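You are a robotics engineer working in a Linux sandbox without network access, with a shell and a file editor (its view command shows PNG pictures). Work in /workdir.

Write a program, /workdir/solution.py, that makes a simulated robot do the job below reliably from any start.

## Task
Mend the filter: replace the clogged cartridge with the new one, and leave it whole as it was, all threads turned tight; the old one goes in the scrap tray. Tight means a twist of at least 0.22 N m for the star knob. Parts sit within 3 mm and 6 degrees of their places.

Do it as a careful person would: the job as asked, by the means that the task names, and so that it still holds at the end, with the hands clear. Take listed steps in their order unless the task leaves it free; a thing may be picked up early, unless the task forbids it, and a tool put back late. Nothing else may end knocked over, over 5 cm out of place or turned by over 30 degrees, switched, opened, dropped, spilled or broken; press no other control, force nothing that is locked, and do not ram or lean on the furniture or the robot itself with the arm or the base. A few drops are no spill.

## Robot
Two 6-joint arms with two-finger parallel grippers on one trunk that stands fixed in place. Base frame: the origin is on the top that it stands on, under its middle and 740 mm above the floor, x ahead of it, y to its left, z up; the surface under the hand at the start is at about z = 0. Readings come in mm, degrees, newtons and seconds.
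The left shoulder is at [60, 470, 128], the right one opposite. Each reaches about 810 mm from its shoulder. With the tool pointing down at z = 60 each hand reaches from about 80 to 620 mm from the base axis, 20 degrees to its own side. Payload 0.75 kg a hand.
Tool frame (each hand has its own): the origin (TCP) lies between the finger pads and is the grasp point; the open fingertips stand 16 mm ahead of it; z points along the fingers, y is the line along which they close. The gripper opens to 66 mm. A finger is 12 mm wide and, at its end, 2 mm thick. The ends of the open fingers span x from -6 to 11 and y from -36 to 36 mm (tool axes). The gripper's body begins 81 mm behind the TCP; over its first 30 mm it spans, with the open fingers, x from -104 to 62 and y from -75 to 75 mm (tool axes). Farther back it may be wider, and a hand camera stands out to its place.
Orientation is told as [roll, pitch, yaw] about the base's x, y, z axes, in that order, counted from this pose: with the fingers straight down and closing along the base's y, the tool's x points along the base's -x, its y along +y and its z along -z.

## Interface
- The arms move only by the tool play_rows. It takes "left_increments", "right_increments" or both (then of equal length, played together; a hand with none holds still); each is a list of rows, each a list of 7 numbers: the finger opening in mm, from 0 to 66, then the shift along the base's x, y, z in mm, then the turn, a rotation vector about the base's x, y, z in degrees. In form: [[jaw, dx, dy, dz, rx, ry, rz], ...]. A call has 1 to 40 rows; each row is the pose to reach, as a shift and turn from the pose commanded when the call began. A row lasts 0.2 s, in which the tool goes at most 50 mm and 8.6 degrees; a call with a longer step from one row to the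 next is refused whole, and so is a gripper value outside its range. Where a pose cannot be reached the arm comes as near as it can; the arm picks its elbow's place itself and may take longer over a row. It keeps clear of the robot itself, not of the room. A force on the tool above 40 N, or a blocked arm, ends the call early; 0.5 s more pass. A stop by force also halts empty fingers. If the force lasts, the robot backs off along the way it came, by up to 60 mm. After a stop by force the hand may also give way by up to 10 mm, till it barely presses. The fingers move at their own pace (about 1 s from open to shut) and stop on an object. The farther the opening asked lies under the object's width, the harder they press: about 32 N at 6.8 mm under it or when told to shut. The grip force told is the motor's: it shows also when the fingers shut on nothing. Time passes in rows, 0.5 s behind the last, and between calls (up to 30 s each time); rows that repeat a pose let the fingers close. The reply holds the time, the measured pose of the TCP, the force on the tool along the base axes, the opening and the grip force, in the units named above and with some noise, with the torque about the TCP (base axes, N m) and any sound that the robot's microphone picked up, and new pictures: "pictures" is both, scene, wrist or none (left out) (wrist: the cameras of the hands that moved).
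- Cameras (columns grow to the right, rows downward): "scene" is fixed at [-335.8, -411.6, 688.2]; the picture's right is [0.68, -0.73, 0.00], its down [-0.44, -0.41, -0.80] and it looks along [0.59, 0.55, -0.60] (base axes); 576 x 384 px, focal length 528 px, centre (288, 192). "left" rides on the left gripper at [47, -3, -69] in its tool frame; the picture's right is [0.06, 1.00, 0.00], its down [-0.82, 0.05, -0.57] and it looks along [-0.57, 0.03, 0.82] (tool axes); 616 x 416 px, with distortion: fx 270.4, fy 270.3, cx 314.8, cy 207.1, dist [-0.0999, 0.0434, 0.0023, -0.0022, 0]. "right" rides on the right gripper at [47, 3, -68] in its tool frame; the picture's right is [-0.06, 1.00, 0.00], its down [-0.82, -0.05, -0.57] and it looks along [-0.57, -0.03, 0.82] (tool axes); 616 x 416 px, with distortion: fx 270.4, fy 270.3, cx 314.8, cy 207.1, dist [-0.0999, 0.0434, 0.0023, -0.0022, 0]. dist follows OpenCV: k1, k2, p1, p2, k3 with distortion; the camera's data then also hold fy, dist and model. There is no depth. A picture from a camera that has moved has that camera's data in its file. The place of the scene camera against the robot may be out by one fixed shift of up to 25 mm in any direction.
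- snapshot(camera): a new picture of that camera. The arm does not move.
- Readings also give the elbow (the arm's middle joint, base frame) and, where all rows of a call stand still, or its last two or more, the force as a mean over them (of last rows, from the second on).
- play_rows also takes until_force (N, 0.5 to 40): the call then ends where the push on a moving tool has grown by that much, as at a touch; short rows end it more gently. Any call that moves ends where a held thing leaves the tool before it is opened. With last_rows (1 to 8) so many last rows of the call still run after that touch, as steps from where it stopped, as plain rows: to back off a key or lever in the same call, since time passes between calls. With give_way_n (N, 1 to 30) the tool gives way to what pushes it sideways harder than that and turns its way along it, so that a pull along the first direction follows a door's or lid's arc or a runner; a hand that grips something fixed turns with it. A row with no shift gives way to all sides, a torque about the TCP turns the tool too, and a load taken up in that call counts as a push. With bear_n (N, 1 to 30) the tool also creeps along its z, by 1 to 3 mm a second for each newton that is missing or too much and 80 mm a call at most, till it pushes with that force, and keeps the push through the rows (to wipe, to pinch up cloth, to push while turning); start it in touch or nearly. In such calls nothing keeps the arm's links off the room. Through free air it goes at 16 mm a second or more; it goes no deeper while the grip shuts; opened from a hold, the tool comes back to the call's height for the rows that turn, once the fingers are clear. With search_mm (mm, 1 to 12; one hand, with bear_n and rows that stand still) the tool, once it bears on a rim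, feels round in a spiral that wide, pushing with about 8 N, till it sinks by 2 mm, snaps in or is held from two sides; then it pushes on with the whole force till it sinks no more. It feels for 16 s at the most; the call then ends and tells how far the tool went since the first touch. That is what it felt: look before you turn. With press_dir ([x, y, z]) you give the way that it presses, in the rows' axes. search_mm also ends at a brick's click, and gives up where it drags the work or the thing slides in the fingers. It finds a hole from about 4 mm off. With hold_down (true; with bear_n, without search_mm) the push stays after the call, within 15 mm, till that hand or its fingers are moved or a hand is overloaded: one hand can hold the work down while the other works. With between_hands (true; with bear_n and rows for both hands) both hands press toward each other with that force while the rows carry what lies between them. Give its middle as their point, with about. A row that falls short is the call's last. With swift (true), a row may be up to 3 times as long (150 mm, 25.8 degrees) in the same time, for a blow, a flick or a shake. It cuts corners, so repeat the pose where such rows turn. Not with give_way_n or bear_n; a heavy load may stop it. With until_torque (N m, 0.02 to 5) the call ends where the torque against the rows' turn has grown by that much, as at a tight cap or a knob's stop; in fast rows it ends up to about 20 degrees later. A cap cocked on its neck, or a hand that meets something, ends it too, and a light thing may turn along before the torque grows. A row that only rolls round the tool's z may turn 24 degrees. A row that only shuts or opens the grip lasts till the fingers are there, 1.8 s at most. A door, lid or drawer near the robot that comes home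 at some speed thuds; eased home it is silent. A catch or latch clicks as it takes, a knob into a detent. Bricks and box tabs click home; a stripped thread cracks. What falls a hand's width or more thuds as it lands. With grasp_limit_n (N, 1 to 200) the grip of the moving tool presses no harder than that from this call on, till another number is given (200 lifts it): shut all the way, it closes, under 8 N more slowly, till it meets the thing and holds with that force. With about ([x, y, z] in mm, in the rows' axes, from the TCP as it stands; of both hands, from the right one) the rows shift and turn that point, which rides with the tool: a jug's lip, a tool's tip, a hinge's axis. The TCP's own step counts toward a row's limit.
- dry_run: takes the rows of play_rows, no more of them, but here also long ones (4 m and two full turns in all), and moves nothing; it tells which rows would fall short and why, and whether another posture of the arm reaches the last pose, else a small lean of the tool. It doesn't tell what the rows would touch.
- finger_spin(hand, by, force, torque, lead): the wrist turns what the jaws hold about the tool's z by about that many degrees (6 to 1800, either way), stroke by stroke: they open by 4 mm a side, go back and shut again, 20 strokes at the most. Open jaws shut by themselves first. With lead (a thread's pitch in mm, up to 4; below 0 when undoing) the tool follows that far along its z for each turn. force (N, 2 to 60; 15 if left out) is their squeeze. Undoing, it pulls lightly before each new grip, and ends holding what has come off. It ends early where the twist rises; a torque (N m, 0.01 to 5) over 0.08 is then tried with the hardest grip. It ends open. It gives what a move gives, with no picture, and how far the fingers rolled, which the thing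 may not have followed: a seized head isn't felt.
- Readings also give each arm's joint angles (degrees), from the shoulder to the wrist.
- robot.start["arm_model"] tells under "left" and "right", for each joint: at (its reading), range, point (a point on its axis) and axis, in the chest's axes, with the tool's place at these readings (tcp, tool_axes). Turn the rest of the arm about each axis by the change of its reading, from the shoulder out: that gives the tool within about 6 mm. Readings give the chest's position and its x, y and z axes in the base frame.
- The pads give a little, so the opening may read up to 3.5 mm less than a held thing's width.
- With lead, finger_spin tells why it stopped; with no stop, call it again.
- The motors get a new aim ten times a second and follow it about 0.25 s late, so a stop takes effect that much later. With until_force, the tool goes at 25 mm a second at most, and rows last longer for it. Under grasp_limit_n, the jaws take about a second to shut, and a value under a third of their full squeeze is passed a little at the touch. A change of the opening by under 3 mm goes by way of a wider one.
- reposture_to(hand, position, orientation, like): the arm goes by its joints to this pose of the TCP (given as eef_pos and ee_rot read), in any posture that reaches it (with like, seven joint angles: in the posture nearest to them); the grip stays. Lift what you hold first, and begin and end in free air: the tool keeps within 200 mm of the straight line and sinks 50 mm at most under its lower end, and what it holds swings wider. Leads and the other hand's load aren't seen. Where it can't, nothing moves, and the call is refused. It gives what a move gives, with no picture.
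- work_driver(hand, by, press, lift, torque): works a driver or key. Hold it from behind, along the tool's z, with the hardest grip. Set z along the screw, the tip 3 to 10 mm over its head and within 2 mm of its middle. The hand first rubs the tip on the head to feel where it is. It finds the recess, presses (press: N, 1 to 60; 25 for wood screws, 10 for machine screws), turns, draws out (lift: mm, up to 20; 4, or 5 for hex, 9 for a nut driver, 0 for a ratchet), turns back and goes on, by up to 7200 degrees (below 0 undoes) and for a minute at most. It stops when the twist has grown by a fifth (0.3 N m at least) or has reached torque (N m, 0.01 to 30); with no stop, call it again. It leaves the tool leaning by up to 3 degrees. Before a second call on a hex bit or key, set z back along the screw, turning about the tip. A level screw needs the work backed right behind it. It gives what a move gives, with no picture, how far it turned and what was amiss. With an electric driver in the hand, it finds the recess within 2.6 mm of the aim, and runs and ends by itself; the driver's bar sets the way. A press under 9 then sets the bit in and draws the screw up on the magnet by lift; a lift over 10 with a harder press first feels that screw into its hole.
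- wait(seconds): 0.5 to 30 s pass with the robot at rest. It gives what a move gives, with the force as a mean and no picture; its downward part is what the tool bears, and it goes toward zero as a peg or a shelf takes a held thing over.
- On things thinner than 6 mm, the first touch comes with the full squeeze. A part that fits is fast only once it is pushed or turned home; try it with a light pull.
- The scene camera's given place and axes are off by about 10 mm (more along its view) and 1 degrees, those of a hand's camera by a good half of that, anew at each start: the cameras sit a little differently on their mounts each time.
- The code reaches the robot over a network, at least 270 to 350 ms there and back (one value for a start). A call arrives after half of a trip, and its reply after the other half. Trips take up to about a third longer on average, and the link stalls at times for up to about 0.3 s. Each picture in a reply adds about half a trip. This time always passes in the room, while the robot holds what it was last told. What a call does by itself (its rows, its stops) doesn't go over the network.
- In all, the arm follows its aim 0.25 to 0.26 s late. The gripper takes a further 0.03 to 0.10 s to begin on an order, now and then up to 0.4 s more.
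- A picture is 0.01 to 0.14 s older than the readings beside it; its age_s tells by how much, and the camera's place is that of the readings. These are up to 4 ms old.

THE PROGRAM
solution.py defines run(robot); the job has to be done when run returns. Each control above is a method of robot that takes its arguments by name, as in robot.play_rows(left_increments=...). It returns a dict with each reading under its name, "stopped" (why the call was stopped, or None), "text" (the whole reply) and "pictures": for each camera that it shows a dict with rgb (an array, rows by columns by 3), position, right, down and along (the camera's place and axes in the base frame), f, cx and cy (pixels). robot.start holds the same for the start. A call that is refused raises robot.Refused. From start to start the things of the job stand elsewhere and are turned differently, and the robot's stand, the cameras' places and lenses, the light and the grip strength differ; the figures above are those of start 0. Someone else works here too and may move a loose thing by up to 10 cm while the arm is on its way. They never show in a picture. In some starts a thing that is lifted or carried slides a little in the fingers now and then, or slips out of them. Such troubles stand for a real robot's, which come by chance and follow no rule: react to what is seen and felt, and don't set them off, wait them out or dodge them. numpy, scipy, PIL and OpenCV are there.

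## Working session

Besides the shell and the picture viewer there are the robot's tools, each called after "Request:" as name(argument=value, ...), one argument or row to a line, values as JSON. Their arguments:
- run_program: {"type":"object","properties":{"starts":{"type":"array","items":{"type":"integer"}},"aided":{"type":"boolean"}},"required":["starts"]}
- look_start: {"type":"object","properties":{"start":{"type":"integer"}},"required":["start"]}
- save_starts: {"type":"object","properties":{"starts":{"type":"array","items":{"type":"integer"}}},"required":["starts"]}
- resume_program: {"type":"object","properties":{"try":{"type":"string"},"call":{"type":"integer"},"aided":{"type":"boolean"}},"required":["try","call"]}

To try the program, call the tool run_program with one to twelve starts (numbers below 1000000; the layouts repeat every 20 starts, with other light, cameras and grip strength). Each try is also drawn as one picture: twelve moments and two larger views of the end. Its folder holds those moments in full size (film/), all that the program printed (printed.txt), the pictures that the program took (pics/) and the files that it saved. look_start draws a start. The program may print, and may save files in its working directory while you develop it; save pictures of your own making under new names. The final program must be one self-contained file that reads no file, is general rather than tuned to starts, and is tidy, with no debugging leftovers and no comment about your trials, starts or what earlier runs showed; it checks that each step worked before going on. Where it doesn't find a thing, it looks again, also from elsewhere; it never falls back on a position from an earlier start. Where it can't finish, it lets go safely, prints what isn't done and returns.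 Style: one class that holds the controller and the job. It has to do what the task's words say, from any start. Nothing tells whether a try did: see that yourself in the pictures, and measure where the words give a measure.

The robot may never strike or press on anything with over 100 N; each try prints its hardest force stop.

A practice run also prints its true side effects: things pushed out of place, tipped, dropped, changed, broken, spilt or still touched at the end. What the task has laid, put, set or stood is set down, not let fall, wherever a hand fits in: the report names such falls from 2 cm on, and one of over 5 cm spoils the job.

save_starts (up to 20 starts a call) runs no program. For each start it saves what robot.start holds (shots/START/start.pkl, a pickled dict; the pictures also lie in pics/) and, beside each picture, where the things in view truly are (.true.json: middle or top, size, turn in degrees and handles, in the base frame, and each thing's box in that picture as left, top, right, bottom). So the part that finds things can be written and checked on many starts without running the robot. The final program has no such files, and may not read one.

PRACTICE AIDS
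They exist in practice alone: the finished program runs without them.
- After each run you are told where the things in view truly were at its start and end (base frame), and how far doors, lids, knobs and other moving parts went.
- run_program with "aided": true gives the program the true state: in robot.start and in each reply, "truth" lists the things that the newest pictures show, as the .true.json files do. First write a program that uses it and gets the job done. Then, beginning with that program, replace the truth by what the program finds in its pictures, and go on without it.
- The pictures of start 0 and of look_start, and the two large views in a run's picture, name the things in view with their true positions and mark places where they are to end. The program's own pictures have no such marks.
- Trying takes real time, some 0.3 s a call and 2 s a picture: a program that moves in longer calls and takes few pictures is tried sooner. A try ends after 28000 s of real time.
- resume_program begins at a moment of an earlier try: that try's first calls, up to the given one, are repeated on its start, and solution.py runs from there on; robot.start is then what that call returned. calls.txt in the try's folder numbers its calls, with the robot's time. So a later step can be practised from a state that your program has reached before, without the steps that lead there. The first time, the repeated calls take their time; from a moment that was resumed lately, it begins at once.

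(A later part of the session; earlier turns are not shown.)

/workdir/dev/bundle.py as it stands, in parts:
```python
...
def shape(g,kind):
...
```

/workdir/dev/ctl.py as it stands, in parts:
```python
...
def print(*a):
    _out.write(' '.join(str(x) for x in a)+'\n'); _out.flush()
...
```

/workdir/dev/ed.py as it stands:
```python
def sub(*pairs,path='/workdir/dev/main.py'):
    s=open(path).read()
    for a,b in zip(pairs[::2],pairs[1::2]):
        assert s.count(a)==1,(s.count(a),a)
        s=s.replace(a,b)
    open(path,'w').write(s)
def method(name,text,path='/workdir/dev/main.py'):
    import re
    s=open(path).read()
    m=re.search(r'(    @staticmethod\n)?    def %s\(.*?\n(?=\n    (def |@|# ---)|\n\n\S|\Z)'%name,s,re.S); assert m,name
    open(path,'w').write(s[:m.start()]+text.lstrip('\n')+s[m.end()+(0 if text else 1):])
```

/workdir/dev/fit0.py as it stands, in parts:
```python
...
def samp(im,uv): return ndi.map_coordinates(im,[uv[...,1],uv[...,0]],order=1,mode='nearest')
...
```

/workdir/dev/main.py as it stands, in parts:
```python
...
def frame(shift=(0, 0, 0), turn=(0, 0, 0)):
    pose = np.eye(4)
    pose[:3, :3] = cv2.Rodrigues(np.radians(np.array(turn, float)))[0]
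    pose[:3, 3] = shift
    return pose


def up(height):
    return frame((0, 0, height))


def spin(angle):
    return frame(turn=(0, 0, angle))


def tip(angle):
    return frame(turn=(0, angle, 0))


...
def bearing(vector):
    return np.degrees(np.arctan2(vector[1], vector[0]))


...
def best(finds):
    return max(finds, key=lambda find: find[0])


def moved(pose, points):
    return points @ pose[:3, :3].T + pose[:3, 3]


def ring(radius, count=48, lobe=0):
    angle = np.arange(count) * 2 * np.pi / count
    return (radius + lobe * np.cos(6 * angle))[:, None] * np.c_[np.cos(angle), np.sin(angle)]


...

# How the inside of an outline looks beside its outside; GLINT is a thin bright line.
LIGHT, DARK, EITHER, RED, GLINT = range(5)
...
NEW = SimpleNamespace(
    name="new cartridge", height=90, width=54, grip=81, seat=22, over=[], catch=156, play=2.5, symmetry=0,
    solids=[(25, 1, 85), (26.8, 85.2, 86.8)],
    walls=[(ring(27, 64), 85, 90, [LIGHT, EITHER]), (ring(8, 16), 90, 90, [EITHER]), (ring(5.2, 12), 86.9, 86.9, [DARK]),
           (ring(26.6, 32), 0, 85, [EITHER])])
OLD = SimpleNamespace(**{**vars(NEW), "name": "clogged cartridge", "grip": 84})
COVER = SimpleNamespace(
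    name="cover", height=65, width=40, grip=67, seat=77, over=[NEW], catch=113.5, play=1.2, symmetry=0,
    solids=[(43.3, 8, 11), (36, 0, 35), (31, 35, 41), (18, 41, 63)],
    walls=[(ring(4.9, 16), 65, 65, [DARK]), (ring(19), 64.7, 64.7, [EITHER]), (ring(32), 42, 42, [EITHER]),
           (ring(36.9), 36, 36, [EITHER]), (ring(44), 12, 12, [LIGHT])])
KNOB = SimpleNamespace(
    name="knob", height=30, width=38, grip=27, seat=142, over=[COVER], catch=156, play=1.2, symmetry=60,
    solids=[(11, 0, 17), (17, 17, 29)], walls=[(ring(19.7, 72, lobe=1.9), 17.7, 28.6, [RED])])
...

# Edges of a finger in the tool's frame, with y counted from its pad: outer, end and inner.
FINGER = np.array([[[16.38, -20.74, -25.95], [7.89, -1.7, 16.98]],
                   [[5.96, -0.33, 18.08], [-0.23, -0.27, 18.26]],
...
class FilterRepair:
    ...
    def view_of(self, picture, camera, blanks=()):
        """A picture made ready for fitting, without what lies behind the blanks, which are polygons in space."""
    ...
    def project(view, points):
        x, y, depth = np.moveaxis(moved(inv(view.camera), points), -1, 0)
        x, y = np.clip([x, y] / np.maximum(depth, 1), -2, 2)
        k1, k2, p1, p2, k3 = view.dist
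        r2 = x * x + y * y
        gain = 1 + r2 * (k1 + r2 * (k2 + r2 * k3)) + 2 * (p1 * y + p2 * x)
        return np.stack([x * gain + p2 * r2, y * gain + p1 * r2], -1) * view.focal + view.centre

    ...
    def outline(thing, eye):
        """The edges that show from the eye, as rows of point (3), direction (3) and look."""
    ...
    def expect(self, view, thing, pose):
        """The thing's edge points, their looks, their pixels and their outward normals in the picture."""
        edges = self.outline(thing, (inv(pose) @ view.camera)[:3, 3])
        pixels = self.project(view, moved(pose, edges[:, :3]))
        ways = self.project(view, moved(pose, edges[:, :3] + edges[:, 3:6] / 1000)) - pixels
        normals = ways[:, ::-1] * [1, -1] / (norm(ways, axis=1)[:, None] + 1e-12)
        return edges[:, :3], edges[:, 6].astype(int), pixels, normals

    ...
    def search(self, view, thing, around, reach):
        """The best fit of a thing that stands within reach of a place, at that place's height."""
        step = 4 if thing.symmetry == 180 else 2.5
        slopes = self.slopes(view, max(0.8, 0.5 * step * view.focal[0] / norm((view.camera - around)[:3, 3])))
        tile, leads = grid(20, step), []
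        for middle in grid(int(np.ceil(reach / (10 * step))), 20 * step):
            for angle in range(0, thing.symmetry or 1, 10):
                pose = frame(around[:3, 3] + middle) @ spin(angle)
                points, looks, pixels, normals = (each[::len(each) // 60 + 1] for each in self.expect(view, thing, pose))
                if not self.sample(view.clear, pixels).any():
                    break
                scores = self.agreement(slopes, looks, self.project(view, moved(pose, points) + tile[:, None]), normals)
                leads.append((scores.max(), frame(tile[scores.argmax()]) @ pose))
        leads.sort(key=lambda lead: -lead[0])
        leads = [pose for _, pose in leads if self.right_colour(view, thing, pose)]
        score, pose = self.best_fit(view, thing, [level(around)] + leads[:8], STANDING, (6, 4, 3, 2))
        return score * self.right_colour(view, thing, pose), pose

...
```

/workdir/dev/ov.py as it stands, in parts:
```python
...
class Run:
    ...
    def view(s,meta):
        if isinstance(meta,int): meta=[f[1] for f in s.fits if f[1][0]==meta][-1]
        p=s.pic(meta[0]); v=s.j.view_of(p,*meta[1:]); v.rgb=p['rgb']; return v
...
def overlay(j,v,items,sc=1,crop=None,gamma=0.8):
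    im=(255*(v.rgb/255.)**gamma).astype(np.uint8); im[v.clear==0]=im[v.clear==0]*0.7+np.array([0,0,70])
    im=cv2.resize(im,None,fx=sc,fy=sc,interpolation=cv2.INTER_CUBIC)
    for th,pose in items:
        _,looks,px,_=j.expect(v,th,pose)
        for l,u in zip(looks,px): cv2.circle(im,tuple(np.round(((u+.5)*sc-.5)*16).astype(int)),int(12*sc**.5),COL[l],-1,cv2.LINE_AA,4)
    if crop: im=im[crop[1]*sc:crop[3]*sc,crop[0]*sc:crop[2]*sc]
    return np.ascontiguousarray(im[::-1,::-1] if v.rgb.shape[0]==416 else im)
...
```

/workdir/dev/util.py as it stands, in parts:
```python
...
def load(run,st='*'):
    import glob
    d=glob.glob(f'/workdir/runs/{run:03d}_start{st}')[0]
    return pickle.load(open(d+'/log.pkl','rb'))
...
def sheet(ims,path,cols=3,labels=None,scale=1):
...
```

View /tmp/a.png

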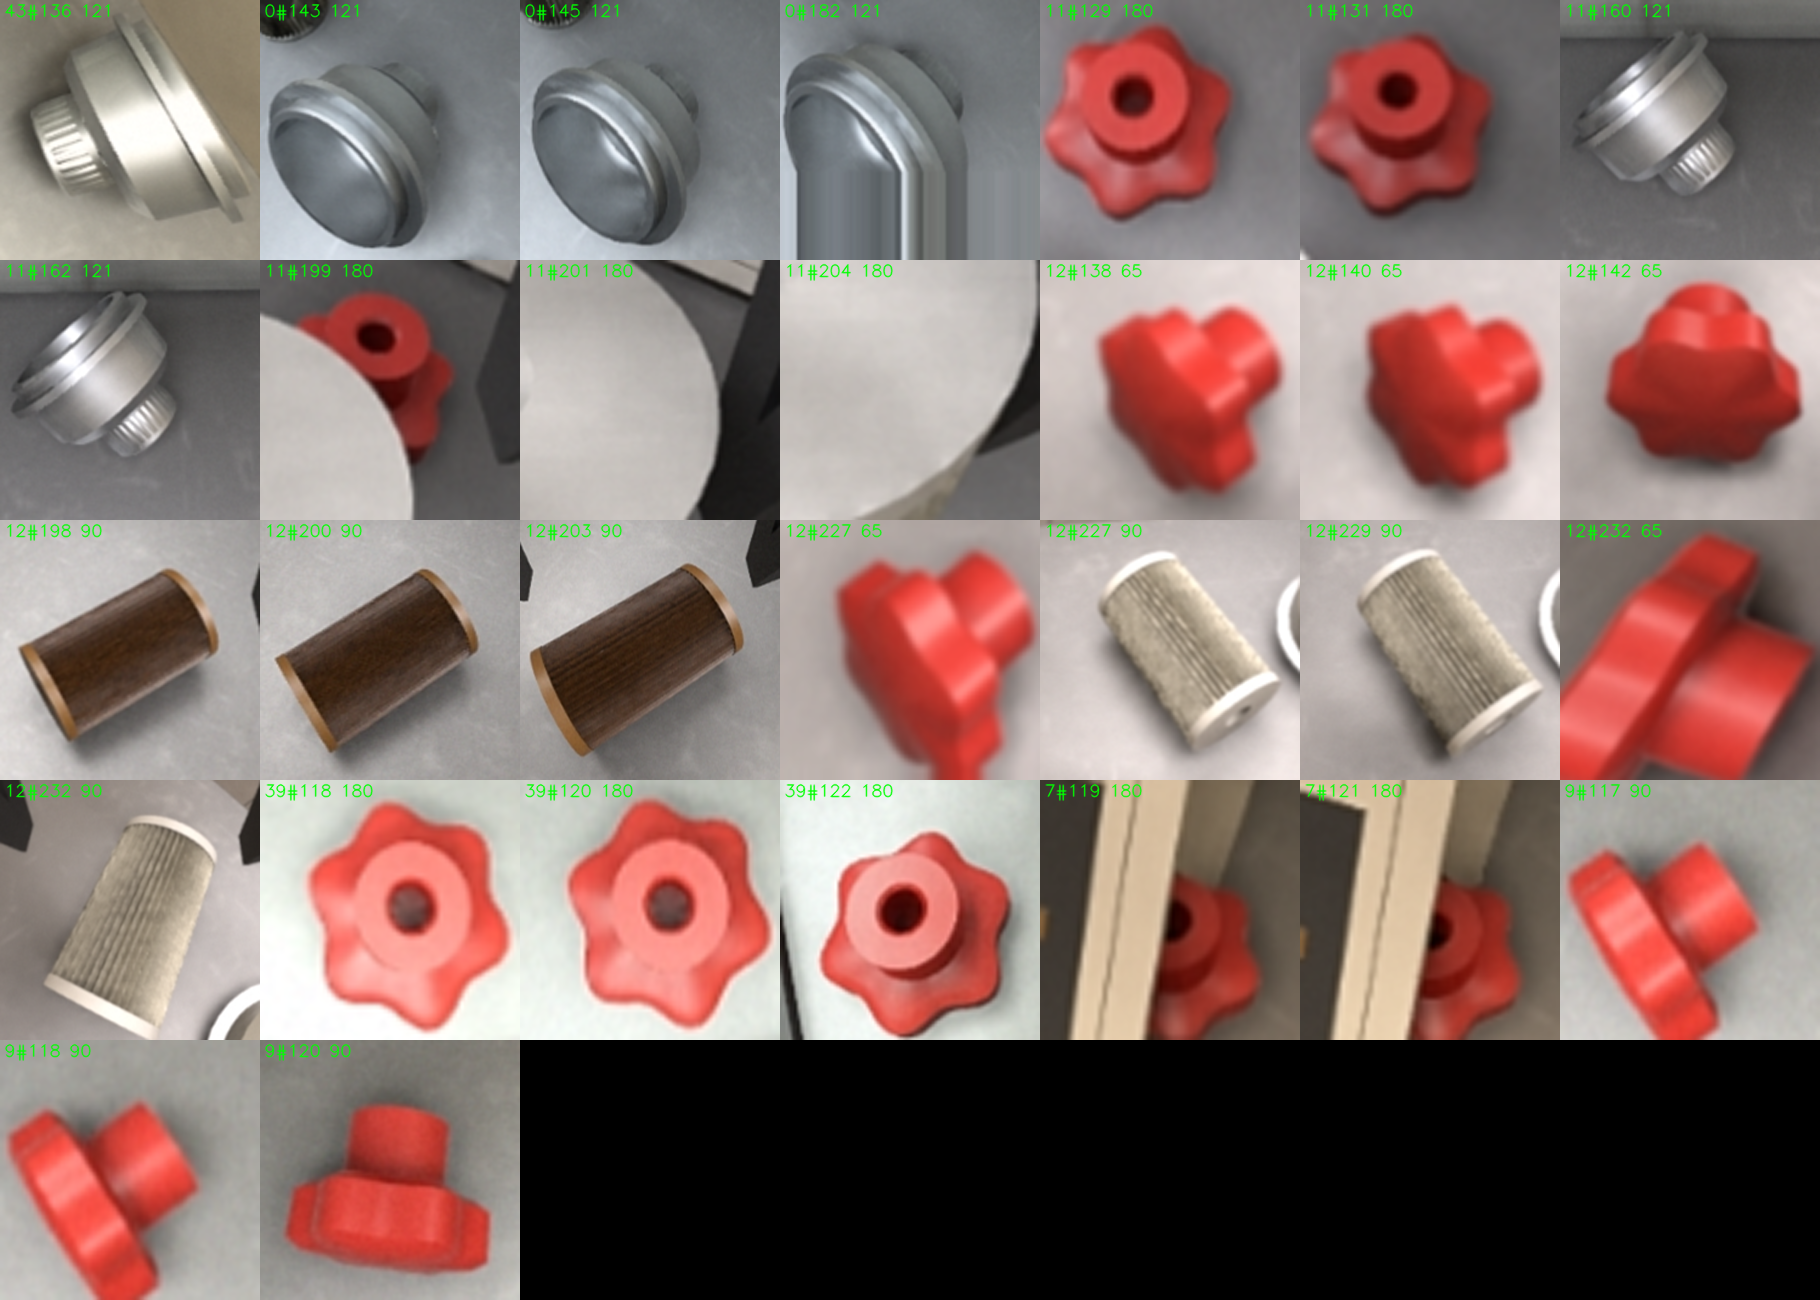

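```bash
cd /workdir/dev; python - <<'E'
from ed import *
sub('''# How the inside of an outline looks''','''def fallen(part, tilt, grip, rise, **changes):
    """A part lying tilted toward x, with the point grip mm along its axis rise mm over the origin."""
    lie = up(rise) @ tip(tilt) @ up(-grip) @ spin(30)
    return SimpleNamespace(**{**vars(part), "lie": lie, "grip": rise + 8, "symmetry": 360, **changes})


# How the inside of an outline looks''',
'''
# Edges of a finger''','''
# The ways in which parts lie after a fall.
#   leans: how far the hand leans as it first takes the part, and as it sets it down again
ROLLED = dict(height=54, leans=(0, 48), solids=[(26, 0.5, 89.5)],
              walls=[(ring(27), 0, 90, [EITHER]), (ring(27), 5, 5, [EITHER]), (ring(27), 85, 85, [EITHER])])
STAR_AND_HUB = KNOB.walls + [(ring(11.7, 32), 0, 17.7, [RED])]
FALLEN = [
    fallen(NEW, 90, 70, 27, **ROLLED),
    fallen(OLD, 90, 70, 27, **ROLLED),
    fallen(COVER, 121, 56, 22, height=85, leans=(42, 60),
           walls=[(ring(radius), bottom, top, [EITHER])
                  for radius, bottom, top in ((37, 0, 0), (44, 7, 7), (44, 12, 12), (36.9, 12, 36), (20, 42, 64.5))]),
    fallen(KNOB, 65, 23, 20, height=40, leans=(0, 23), width=42, walls=STAR_AND_HUB),
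    fallen(KNOB, 90, 23, 19, height=40, leans=(0, 42), width=42, walls=STAR_AND_HUB),
    fallen(KNOB, 180, 5, 25, leans=(0, 42), width=23, symmetry=60, walls=KNOB.walls + [(ring(4.6, 24), 0, 0, [DARK])])]

# Edges of a finger''',
'''        edges = self.outline(thing, (inv(pose) @ view.camera)[:3, 3])
        pixels = self.project(view, moved(pose, edges[:, :3]))
        ways = self.project(view, moved(pose, edges[:, :3] + edges[:, 3:6] / 1000)) - pixels
''','''        lie = getattr(thing, "lie", np.eye(4))
        edges = self.outline(thing, (inv(pose @ lie) @ view.camera)[:3, 3])
        pixels = self.project(view, moved(pose @ lie, edges[:, :3]))
        ways = self.project(view, moved(pose @ lie, edges[:, :3] + edges[:, 3:6] / 1000)) - pixels
''',
'return edges[:, :3], edges[:, 6]','return moved(lie, edges[:, :3]), edges[:, 6]',
'step = 4 if thing.symmetry == 180 else 2.5','step = 4 if thing.symmetry >= 180 else 2.5')
E
cat > t13.py <<'E'
from ov import *
import time
S=pickle.load(open('/tmp/samp.pkl','rb')); j=Run(19,22).j; ims=[];L=[]; k=int(sys.argv[1])
P={p.name:p for p in(KNOB,COVER,NEW,OLD)}
S=[s for s in S if s[5]['rgb'].shape[0]==416 and (s[0]=='knob')==k and (s[3],s[4]) not in((11,201),(11,204),(11,199),(12,232)) and s[3]!=7]
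for nm,t,run,st,n,p,meta in S[:35]:
    v=j.view_of(p,*meta[1:]); c=np.array(t['centre']); d=norm(c-v.camera[:3,3]); t0=time.time()
    V=[P[nm]]+[f for f in FALLEN if f.name==nm]
    res=[(*j.search(v,th,frame((c[0]+20,c[1]-15,0)),120),th) for th in V]
    sc,pose,th=best(res); mid=(pose@getattr(th,'lie',np.eye(4))@up(P[nm].height/2))[:3,3]
    print(nm[:5],st,n,t['tilt'],'d%.0f'%d,' '.join('%.2f/%3.0f'%(r[0],r[1][2,3]) for r in res),mid-c,'%.0fs'%(time.time()-t0),flush=True)
    px=j.project(v,mid).astype(int); h=int((32 if nm=='knob' else 70)*270/d); v.rgb=p['rgb']
    im=overlay(j,v,[(th,pose)],4,(max(px[0]-h,0),max(px[1]-h,0),px[0]+h,px[1]+h))
    if im.size: ims.append(cv2.resize(im,(220,220),interpolation=cv2.INTER_AREA)); L.append(f'{st}#{n} {sc:.2f}')
sheet(ims,f'/tmp/a{k}.png',8,L)
E
export OMP_NUM_THREADS=1; (python t13.py 0 > /tmp/o1 2>&1 & python t13.py 1 > /tmp/o2 2>&1; wait); cat /tmp/o1 /tmp/o2 | head -80
```

```text
clogg 39 185 90 d417 0.03/  2 0.52/ -3 [-8.1 -0.4 -1.7] 1s
clogg 39 187 90 d300 0.02/ -0 0.53/ -2 [-8.3  0.7 -0.7] 1s
clogg 39 191 90 d378 0.11/  1 0.66/ -2 [-8.8  1.3 -0.8] 1s
clogg 39 195 90 d376 -0.00/  0 0.48/ -2 [-9.1 -1.9 -0.8] 1s
clogg 39 201 90 d339 0.21/ -1 0.42/  0 [-1.5 20.1  1.1] 1s
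cover 43 136 121 d276 0.14/  2 0.31/ -3 [10.1 -4.3 -3.1] 1s
cover 43 139 121 d366 0.09/  0 0.36/ -3 [  2.  -22.4  -2.4] 1s
cover 0 141 121 d344 0.12/ -0 0.60/ -3 [-5.6  7.3 -2.5] 1s
cover 0 143 121 d251 0.10/  0 0.57/ -2 [-5.8  7.2 -1.7] 1s
cover 0 145 121 d250 0.11/ -1 0.60/ -2 [-5.3  7.5 -2. ] 1s
cover 0 154 121 d401 0.21/  1 0.23/  2 [ 29.  -67.8   1.7] 1s
cover 0 156 121 d384 0.17/  1 0.25/  0 [-33.9 -27.8   0.4] 1s
cover 0 182 121 d248 0.13/ -1 0.46/ -2 [-5.4  7.3 -1.9] 1s
cover 0 213 121 d362 0.10/  0 0.30/  0 [-8.5  9.1  0.6] 1s
cover 11 158 121 d382 0.08/  1 0.28/ -2 [ 9.2 25.3 -2.1] 1s
cover 11 160 121 d263 0.06/ -1 0.46/  2 [ 2.6 11.9  1.9] 1s
cover 11 162 121 d254 0.09/ -1 0.52/  1 [ 2.4 11.6  1.5] 1s
cover 11 213 121 d417 0.16/ -2 0.38/ -0 [10.9 11.3 -0.1] 1s
cover 11 215 121 d411 0.12/ -0 0.37/ -1 [ 5.   5.8 -1.3] 1s
clogg 12 194 90 d381 0.06/  0 0.67/ -1 [-3.8  4.4 -1.2] 1s
clogg 12 196 90 d386 0.00/  1 0.61/ -1 [-7.9 -2.1 -0.7] 1s
clogg 12 198 90 d274 0.04/ -0 0.68/ -0 [-4.1  4.8 -0.4] 1s
clogg 12 200 90 d266 -0.00/  0 0.61/ -1 [-5.9  4.1 -0.8] 1s
clogg 12 203 90 d175 0.11/ -1 0.69/  0 [-4.1  4.4  0.4] 1s
new c 12 223 90 d388 0.42/  1 0.53/  1 [-1.5 -8.4  1.6] 1s
new c 12 225 90 d368 0.41/  2 0.50/  2 [ 0.4 -9.3  2.3] 1s
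new c 12 227 90 d281 0.25/ -1 0.60/  3 [-0.3 -8.   2.7] 1s
new c 12 229 90 d268 0.40/ -0 0.51/  2 [-0.3 -8.1  1.9] 1s
knob 11 125 180 d418 0.62/ -2 0.66/ -3 0.43/ -1 0.72/ -1 [ 0.3 12.1 -0.9] 2s
knob 11 127 180 d371 0.77/ -5 0.62/ -1 0.34/ -0 0.79/ -1 [-1.2  8.8 -1.4] 2s
knob 11 129 180 d264 0.80/ -9 0.45/  0 0.23/  2 0.82/  1 [-0.9  8.7  0.7] 2s
knob 11 131 180 d273 0.73/ -6 0.58/ -1 0.29/ -0 0.76/ -2 [ 0.3  8.9 -1.5] 2s
knob 11 156 180 d415 0.62/ -2 0.67/ -3 0.46/ -2 0.73/ -1 [ 1.2 12.8 -1. ] 1s
knob 11 169 180 d396 0.35/ -3 0.56/ -2 0.59/ -1 0.61/ -3 [-16.8 -13.6  -2.7] 2s
knob 11 171 180 d377 0.34/ -3 0.49/ -1 0.52/ -1 0.60/ -3 [-16.2 -15.   -2.7] 2s
knob 11 196 180 d302 0.45/ -2 0.44/ -3 0.40/ -2 0.53/ -0 [-0.7  7.4 -0. ] 2s
knob 11 209 180 d416 0.68/ -3 0.66/ -2 0.47/ -2 0.76/ -1 [ 0.1 11.9 -0.7] 2s
knob 11 213 180 d361 0.49/ -0 0.50/ -2 0.43/ -3 0.74/  2 [ 2.2 10.8  1.5] 1s
knob 11 215 180 d350 0.49/ -1 0.50/ -2 0.46/ -2 0.74/  1 [ 1.7 11.1  0.8] 1s
knob 12 134 65 d359 0.30/ -1 0.57/ -5 0.22/ -0 0.24/ -1 [ 1.2 -8.3 -5.3] 2s
knob 12 136 65 d362 0.40/ -1 0.59/ -6 0.34/ -1 0.20/  0 [  4.1 -10.   -6.3] 2s
knob 12 138 65 d268 0.31/ -2 0.55/ -4 0.39/  2 0.20/  1 [ 1.7 -7.3 -4.5] 2s
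knob 12 140 65 d273 0.35/ -1 0.58/ -5 0.42/  1 0.20/  1 [ 3.4 -8.  -5.5] 2s
knob 12 142 65 d187 0.31/ -1 0.66/ -1 0.29/ -2 0.14/ -1 [ 1.6 -8.  -1.5] 2s
knob 12 165 65 d363 0.30/ -2 0.54/ -5 0.39/  2 0.23/ -1 [ 0.8 -7.8 -5.1] 2s
knob 12 223 65 d364 0.30/ -2 0.54/ -5 0.41/  2 0.25/ -0 [ 0.8 -7.6 -5.3] 2s
knob 12 225 65 d356 0.34/ -2 0.50/ -3 0.32/  0 0.16/ -1 [ 1.  -8.9 -3.5] 1s
knob 12 227 65 d262 0.35/ -1 0.56/ -3 0.16/ -1 0.18/ -1 [ 0.7 -7.7 -2.9] 1s
knob 39 114 180 d361 0.86/ -6 0.26/  0 0.19/  0 0.86/  2 [-1.6 -3.6 -6.2] 1s
knob 39 116 180 d359 0.86/ -6 0.29/ -0 0.15/  1 0.86/  2 [-1.2 -3.8  2.2] 1s
knob 39 118 180 d263 0.87/-11 0.23/  1 0.16/ -0 0.87/  2 [ -0.9  -3.5 -10.7] 1s
knob 39 120 180 d263 0.88/-11 0.22/ -0 0.12/  0 0.88/  2 [-0.5 -3.8  2.3] 1s
knob 39 122 180 d188 0.70/-10 0.31/ -2 0.22/  1 0.84/ -1 [-0.4 -2.8 -0.9] 2s
knob 39 145 180 d358 0.63/ -2 0.31/ -0 0.23/  0 0.66/  0 [-0.9 -4.3  0.3] 1s
knob 39 146 180 d358 0.62/ -2 0.31/  1 0.24/  0 0.65/  0 [-1.  -4.3  0.1] 1s
knob 9 113 90 d351 0.16/  0 0.27/ -1 0.59/  2 0.24/ -1 [-4.2  4.3  1.9] 2s
knob 9 115 90 d352 0.19/  0 0.25/  0 0.61/  2 0.24/ -0 [-3.4  5.1  2.5] 2s
knob 9 117 90 d256 0.17/ -0 0.25/ -3 0.60/ -1 0.24/ -3 [-3.5  3.5 -1.1] 2s
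knob 9 118 90 d256 0.16/ -1 0.23/ -2 0.60/ -1 0.22/ -0 [-3.5  3.6 -0.9] 2s
knob 9 120 90 d177 0.25/ -4 0.34/ -2 0.70/  2 0.23/  2 [-3.7  2.8  1.5] 2s
```

View /tmp/a0.png

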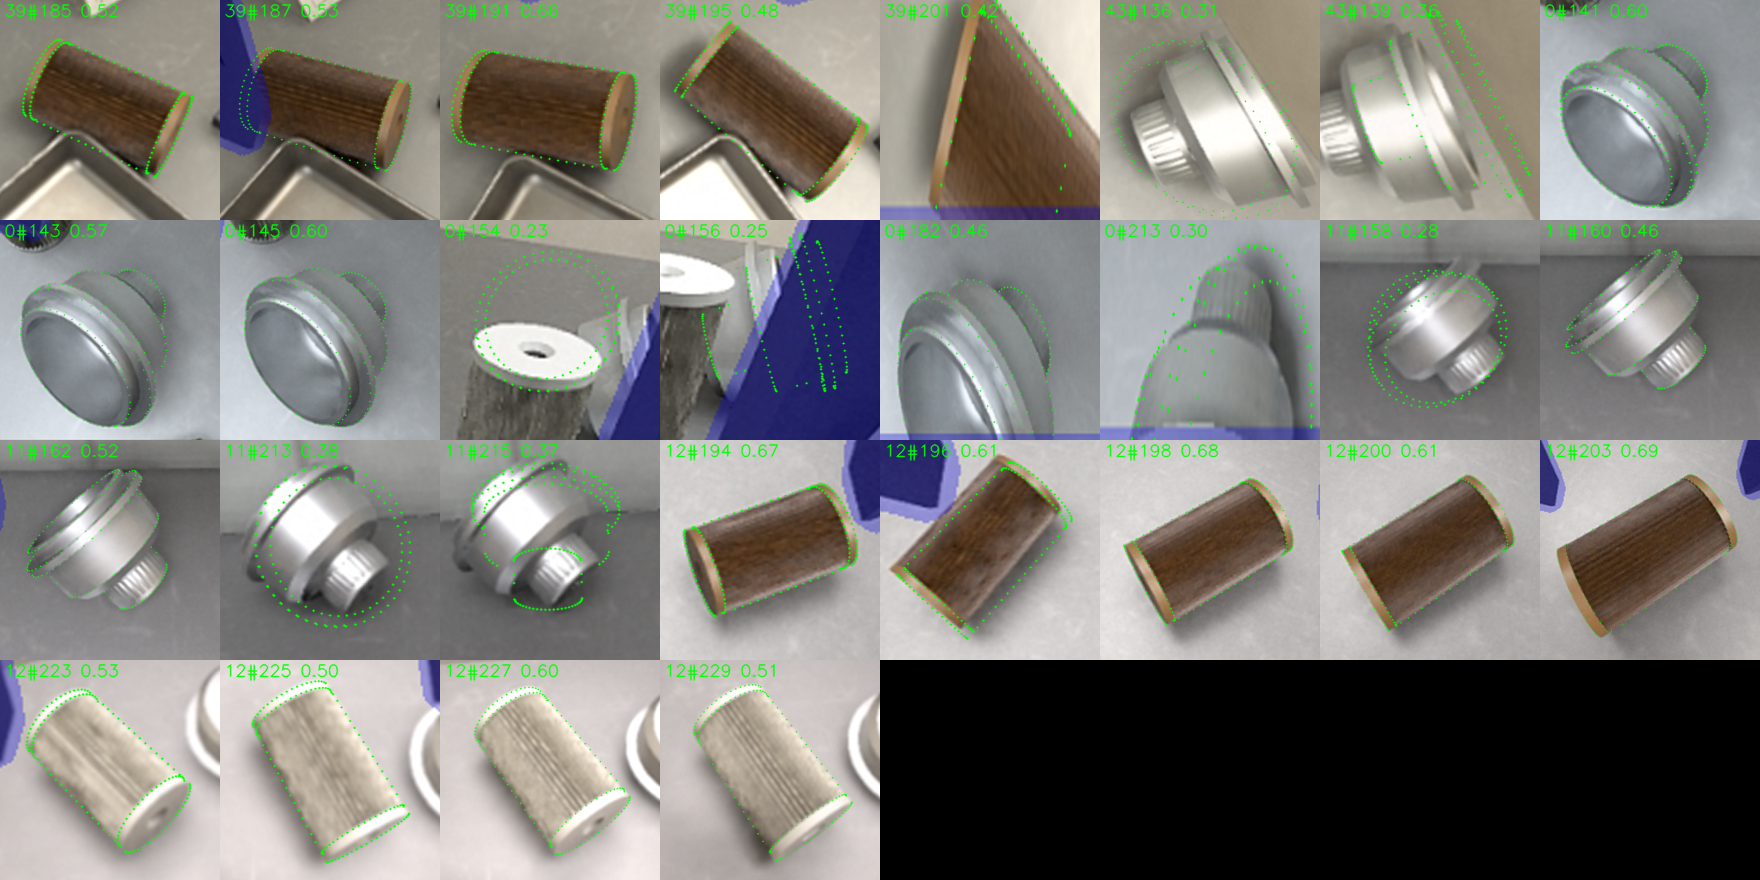

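```bash
cd /workdir/dev; cat > t14.py <<'E'
from ov import *
import time,inspect,textwrap,main
S=pickle.load(open('/tmp/samp.pkl','rb')); j=Run(19,22).j; k=int(sys.argv[1])
S=[s for s in S if s[5]['rgb'].shape[0]==416 and s[0]=='cover']
src=textwrap.dedent(inspect.getsource(FilterRepair.search))
def mk(step,n,pts):
    g=dict(vars(main)); exec(src.replace('step = 4 if','step = %s if'%step).replace('[:8]','[:%d]'%n).replace('// 60','// %d'%pts),g); return g['search']
W=[((37, 0, 0), (44, 7, 7), (44, 12, 12), (36.9, 12, 36), (20, 42, 64.5)),
   ((37, 0, 0), (44, 7, 7), (44, 12, 12), (36.9, 12, 36),(32,42,42), (20, 42, 64.5)),
   ((37, 0, 0), (44, 7, 12), (36.9, 12, 36),(32,42,42), (20, 42, 64.5))]
print([(s[3],s[4]) for s in S])
for wi,w in enumerate(W):
  th=SimpleNamespace(**{**vars(FALLEN[2]),'walls':[(ring(r),b,t,[EITHER]) for r,b,t in w]})
  for cfg in ([(4,8,60),(4,24,60)],[(2.5,8,60),(2.5,24,60)])[k]:
    f=mk(*cfg); out=[]; t0=time.time()
    for nm,t,run,st,n,p,meta in S:
        v=j.view_of(p,*meta[1:]); c=np.array(t['centre'])
        sc,pose=f(j,v,th,frame((c[0]+20,c[1]-15,0)),120); out.append('%.2f/%4.0f'%(sc,bearing(pose[:,0])))
    print(wi,cfg,*out,'%.0fs'%(time.time()-t0),flush=True)
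E
export OMP_NUM_THREADS=1; (python t14.py 0 > /tmp/o1 2>&1 & python t14.py 1 > /tmp/o2 2>&1; wait); cat /tmp/o1 /tmp/o2 | head -80
```

```text
[(43, 136), (43, 139), (0, 141), (0, 143), (0, 145), (0, 154), (0, 156), (0, 182), (0, 213), (11, 158), (11, 160), (11, 162), (11, 213), (11, 215)]
0 (4, 8, 60) 0.31/ -75 0.36/  86 0.60/  -3 0.57/  -2 0.60/  -2 0.23/ -95 0.25/   0 0.46/  -2 0.30/  77 0.28/  27 0.46/-131 0.52/-131 0.38/  20 0.37/ 179 11s
0 (4, 24, 60) 0.52/  87 0.36/  86 0.60/  -3 0.57/  -2 0.60/  -2 0.23/ -86 0.25/   0 0.46/  -2 0.30/  77 0.28/  27 0.46/-131 0.52/-131 0.38/  20 0.37/ 179 14s
1 (4, 8, 60) 0.31/ -75 0.33/ -41 0.56/  -3 0.53/  -2 0.58/  -2 0.23/ -95 0.22/  13 0.47/  -2 0.38/  -2 0.28/  27 0.48/-131 0.49/-131 0.38/  20 0.34/  23 13s
1 (4, 24, 60) 0.43/  86 0.33/ -41 0.56/  -3 0.53/  -2 0.58/  -2 0.23/ -86 0.24/ -66 0.47/  -2 0.38/  -2 0.28/  27 0.48/-131 0.49/-131 0.38/  20 0.34/  23 16s
2 (4, 8, 60) 0.32/ -84 0.34/ -41 0.59/  -3 0.54/  -3 0.59/  -3 0.21/-135 0.27/   5 0.48/  -3 0.40/  -2 0.33/ -20 0.20/  61 0.24/ -82 0.36/  23 0.35/  10 11s
2 (4, 24, 60) 0.46/  87 0.34/ -41 0.59/  -3 0.54/  -3 0.59/  -3 0.23/ -99 0.27/   5 0.48/  -3 0.40/  -2 0.33/ -20 0.50/-131 0.24/ -82 0.36/  23 0.35/  10 15s
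[(43, 136), (43, 139), (0, 141), (0, 143), (0, 145), (0, 154), (0, 156), (0, 182), (0, 213), (11, 158), (11, 160), (11, 162), (11, 213), (11, 215)]
0 (2.5, 8, 60) 0.49/  87 0.35/  89 0.59/  -3 0.58/  -3 0.60/  -2 0.25/ -92 0.25/   2 0.46/  -2 0.34/  -2 0.33/-131 0.46/-131 0.52/-131 0.38/  23 0.38/-129 25s
0 (2.5, 24, 60) 0.49/  87 0.35/  85 0.59/  -3 0.58/  -3 0.60/  -2 0.26/ -91 0.25/   2 0.46/  -2 0.34/  -2 0.33/-131 0.46/-131 0.52/-131 0.38/  23 0.38/-129 29s
1 (2.5, 8, 60) 0.33/  81 0.35/  88 0.56/  -3 0.53/  -2 0.58/  -2 0.23/-104 0.24/ -62 0.46/  -2 0.38/  -2 0.31/ -22 0.48/-131 0.49/-131 0.38/  23 0.36/  15 29s
1 (2.5, 24, 60) 0.47/  87 0.41/  86 0.56/  -3 0.53/  -2 0.58/  -2 0.26/ -91 0.29/  -5 0.46/  -2 0.38/  -2 0.31/ -22 0.48/-131 0.49/-131 0.38/  23 0.36/  15 31s
2 (2.5, 8, 60) 0.46/  87 0.47/  87 0.59/  -3 0.54/  -2 0.59/  -3 0.24/-142 0.25/   5 0.49/  -3 0.41/  -2 0.36/-131 0.50/-131 0.52/-131 0.34/  13 0.33/  14 28s
2 (2.5, 24, 60) 0.46/  87 0.47/  87 0.59/  -3 0.54/  -2 0.59/  -3 0.24/-142 0.25/ -65 0.49/  -3 0.41/  -2 0.36/-131 0.50/-131 0.52/-131 0.34/  13 0.33/  14 31s
```

```bash
cd /workdir/dev; python - <<'E'
from ed import *
sub('step = 4 if thing.symmetry >= 180 else 2.5','step = 4 if thing.symmetry == 180 else 2.5',
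'((37, 0, 0), (44, 7, 7), (44, 12, 12), (36.9, 12, 36), (20, 42, 64.5))','((37, 0, 0), (44, 7, 12), (36.9, 12, 36), (32, 42, 42), (20, 42, 64.5))')
E
cat > t15.py <<'E'
from ov import *
P={p.name:p for p in(KNOB,COVER,NEW,OLD)}
if sys.argv[1]=='0':
  for run,st in((18,43),(18,39),(15,14)):
    R=Run(run,st); j=R.j
    for kind,meta,a,k,r,truth in R.fits:
        if kind=='search' and a[2]==200:
            v=R.view(meta); out=[]
            for th in [KNOB,COVER,NEW]+FALLEN[1:]:
                sc,p=j.search(v,th,a[1],200)
                near=min(truth.values(),key=lambda t:norm(p[:2,3]-t.get('centre',t.get('top'))[:2]))['name'].split()[-1][:4] if truth else ''
                out.append('%.2f%-8s'%(sc,(near+'%3.0f'%p[2,3]) if sc>.28 else ''))
            print(st,meta[0],*out,flush=True)
else:
  res={n:[] for n in P}
  for st in range(32,43):
    R=Run(18,st); j=R.j
    for kind,meta,a,k,r,truth in R.fits:
        if kind=='search' and a[2]==120 and a[0].name in P and r[0]>.3:
            v=R.view(meta); x=[j.search(v,th,a[1],120) for th in FALLEN if th.name==a[0].name]
            res[a[0].name].append('%.2f/%.0f:'%(r[0],r[1][2,3])+'%.2f'%max(s-(p[2,3]/20)**2 for s,p in x))
  for n in res: print(n,*res[n])
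E
export OMP_NUM_THREADS=1; (python t15.py 0 > /tmp/o1 2>&1 & python t15.py 1 > /tmp/o2 2>&1; wait); cat /tmp/o1 /tmp/o2 | head -80
```

```text
43 139 0.79knob -0  0.07         0.14         0.41cove -1  0.47cove -2  0.67knob  2  0.44knob  0  0.52knob  4 
43 141 0.79knob -0  0.17         0.74cart  1  0.33cart -3  0.37cart  1  0.62knob  1  0.45knob  0  0.53knob  4 
43 143 0.60knob -1  0.11         0.16         0.36knob  0  0.29knob -1  0.34knob  1  0.30knob -0  0.28knob  1 
43 145 0.11         0.20         0.51cart  0  0.45leaf  1  0.39cart -1  0.20         0.21         0.14        
43 147 0.81knob -1  0.25         0.72cart -0  0.36cart -0  0.35cart  3  0.70knob  1  0.55knob -0  0.51knob  4 
43 149 0.07         0.17         0.18         0.36leaf  2  0.33knob  1  0.11         0.21         0.18        
43 151 0.08         0.18         0.74cart -0  0.34cart -1  0.48cart  2  0.18         0.29cart  0  0.16        
43 153 0.28         0.17         0.27         0.46leaf  2  0.37leaf  0  0.31leaf -0  0.28         0.21        
43 155 0.13         0.17         0.28cart -0  0.40cart -4  0.55cart  2  0.20         0.39cart  0  0.08        
39 191 0.10         0.20         0.21         0.66cart -2  0.60bowl  3  0.23         0.31bowl  1  0.12        
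39 193 0.14         0.11         0.19         0.42cart -1  0.43scra -0  0.30bowl -1  0.32bowl -1  0.16        
39 195 0.10         0.15         0.16         0.49cart -2  0.49scra  3  0.28         0.26         0.10        
39 197 0.07         0.10         0.20         0.40scra  1  0.52scra  1  0.12         0.20         0.13        
39 199 0.37leaf -1  0.16         0.24         0.40bowl -2  0.51bowl  4  0.37leaf -0  0.37leaf -1  0.20        
39 201 0.27         0.14         0.25         0.43cart -0  0.30cart  0  0.28leaf -1  0.36cart -0  0.19        
39 203 0.11         0.10         0.18         0.32leaf -1  0.45cart -0  0.10         0.10         0.10        
39 205 0.07         0.10         0.10         0.33scra  1  0.35scra  2  0.16         0.09         0.06        
39 207 0.01         0.13         0.20         0.31scra  1  0.22         0.02         0.03         0.08        
14 151 0.08         0.14         0.18         0.44scra -1  0.39scra -2  0.11         0.10         0.07        
14 153 0.06         0.11         0.15         0.26         0.33scra  1  0.08         0.09         0.06        
14 157 0.05         0.18         0.13         0.36cart  4  0.35cart -1  0.14         0.25         0.08        
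14 159 0.05         0.09         0.12         0.38scra  2  0.35cart -4  0.09         0.05         0.15        
14 161 0.09         0.14         0.28         0.36scra  4  0.26         0.11         0.14         0.13        
14 163 0.12         0.13         0.15         0.40cart  1  0.29cart  2  0.23         0.13         0.12        
14 165 0.16         0.19         0.13         0.34cart -0  0.50cart  1  0.20         0.32cart  1  0.20        
14 167 0.09         0.14         0.21         0.41scra  7  0.29scra  3  0.13         0.09         0.11        
14 169 0.05         0.12         0.16         0.40scra  6  0.25         0.08         0.07         0.12        
knob 0.79/-3:0.45 0.80/-3:0.47 0.81/-1:0.45 0.82/-2:0.46 0.81/-3:0.48 0.80/-1:0.52 0.80/-3:0.50 0.81/-2:0.48 0.81/-0:0.43 0.78/1:0.66 0.81/-1:0.45 0.80/-0:0.44 0.82/-2:0.43 0.79/-1:0.44
cover 0.66/0:0.34 0.70/-1:0.18 0.71/1:0.37 0.65/1:0.32 0.64/1:0.34 0.70/1:0.21 0.72/-0:0.37 0.71/-0:0.30 0.72/0:0.31 0.65/0:0.52 0.70/-0:0.31 0.74/-0:0.23 0.76/3:0.31 0.72/1:0.29 0.70/-0:0.21 0.74/0:0.40
new cartridge 0.81/-0:0.23 0.81/-0:0.28 0.79/0:0.26 0.82/-1:0.35 0.82/-0:0.36 0.76/-2:0.29 0.73/-0:0.23 0.73/-1:0.25 0.75/0:0.28 0.76/-1:0.23 0.77/0:0.30 0.77/0:0.25 0.79/-1:0.26 0.76/-1:0.24 0.60/-0:0.26 0.77/-1:0.28 0.77/-1:0.26 0.77/-0:0.27 0.77/-0:0.23 0.78/-1:0.25 0.77/0:0.26 0.76/0:0.26 0.74/0:0.30 0.75/-1:0.29 0.76/-1:0.29 0.73/-1:0.22 0.75/-2:0.23 0.74/1:0.20 0.79/-0:0.28 0.77/-1:0.24 0.79/-0:0.27 0.80/-1:0.26 0.74/0:0.28 0.72/0:0.32
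clogged cartridge 0.67/2:0.48 0.62/4:0.40 0.68/3:0.47 0.66/3:0.47 0.67/3:0.42 0.63/2:0.37 0.67/2:0.41 0.65/3:0.48 0.64/1:0.44 0.68/2:0.48
```

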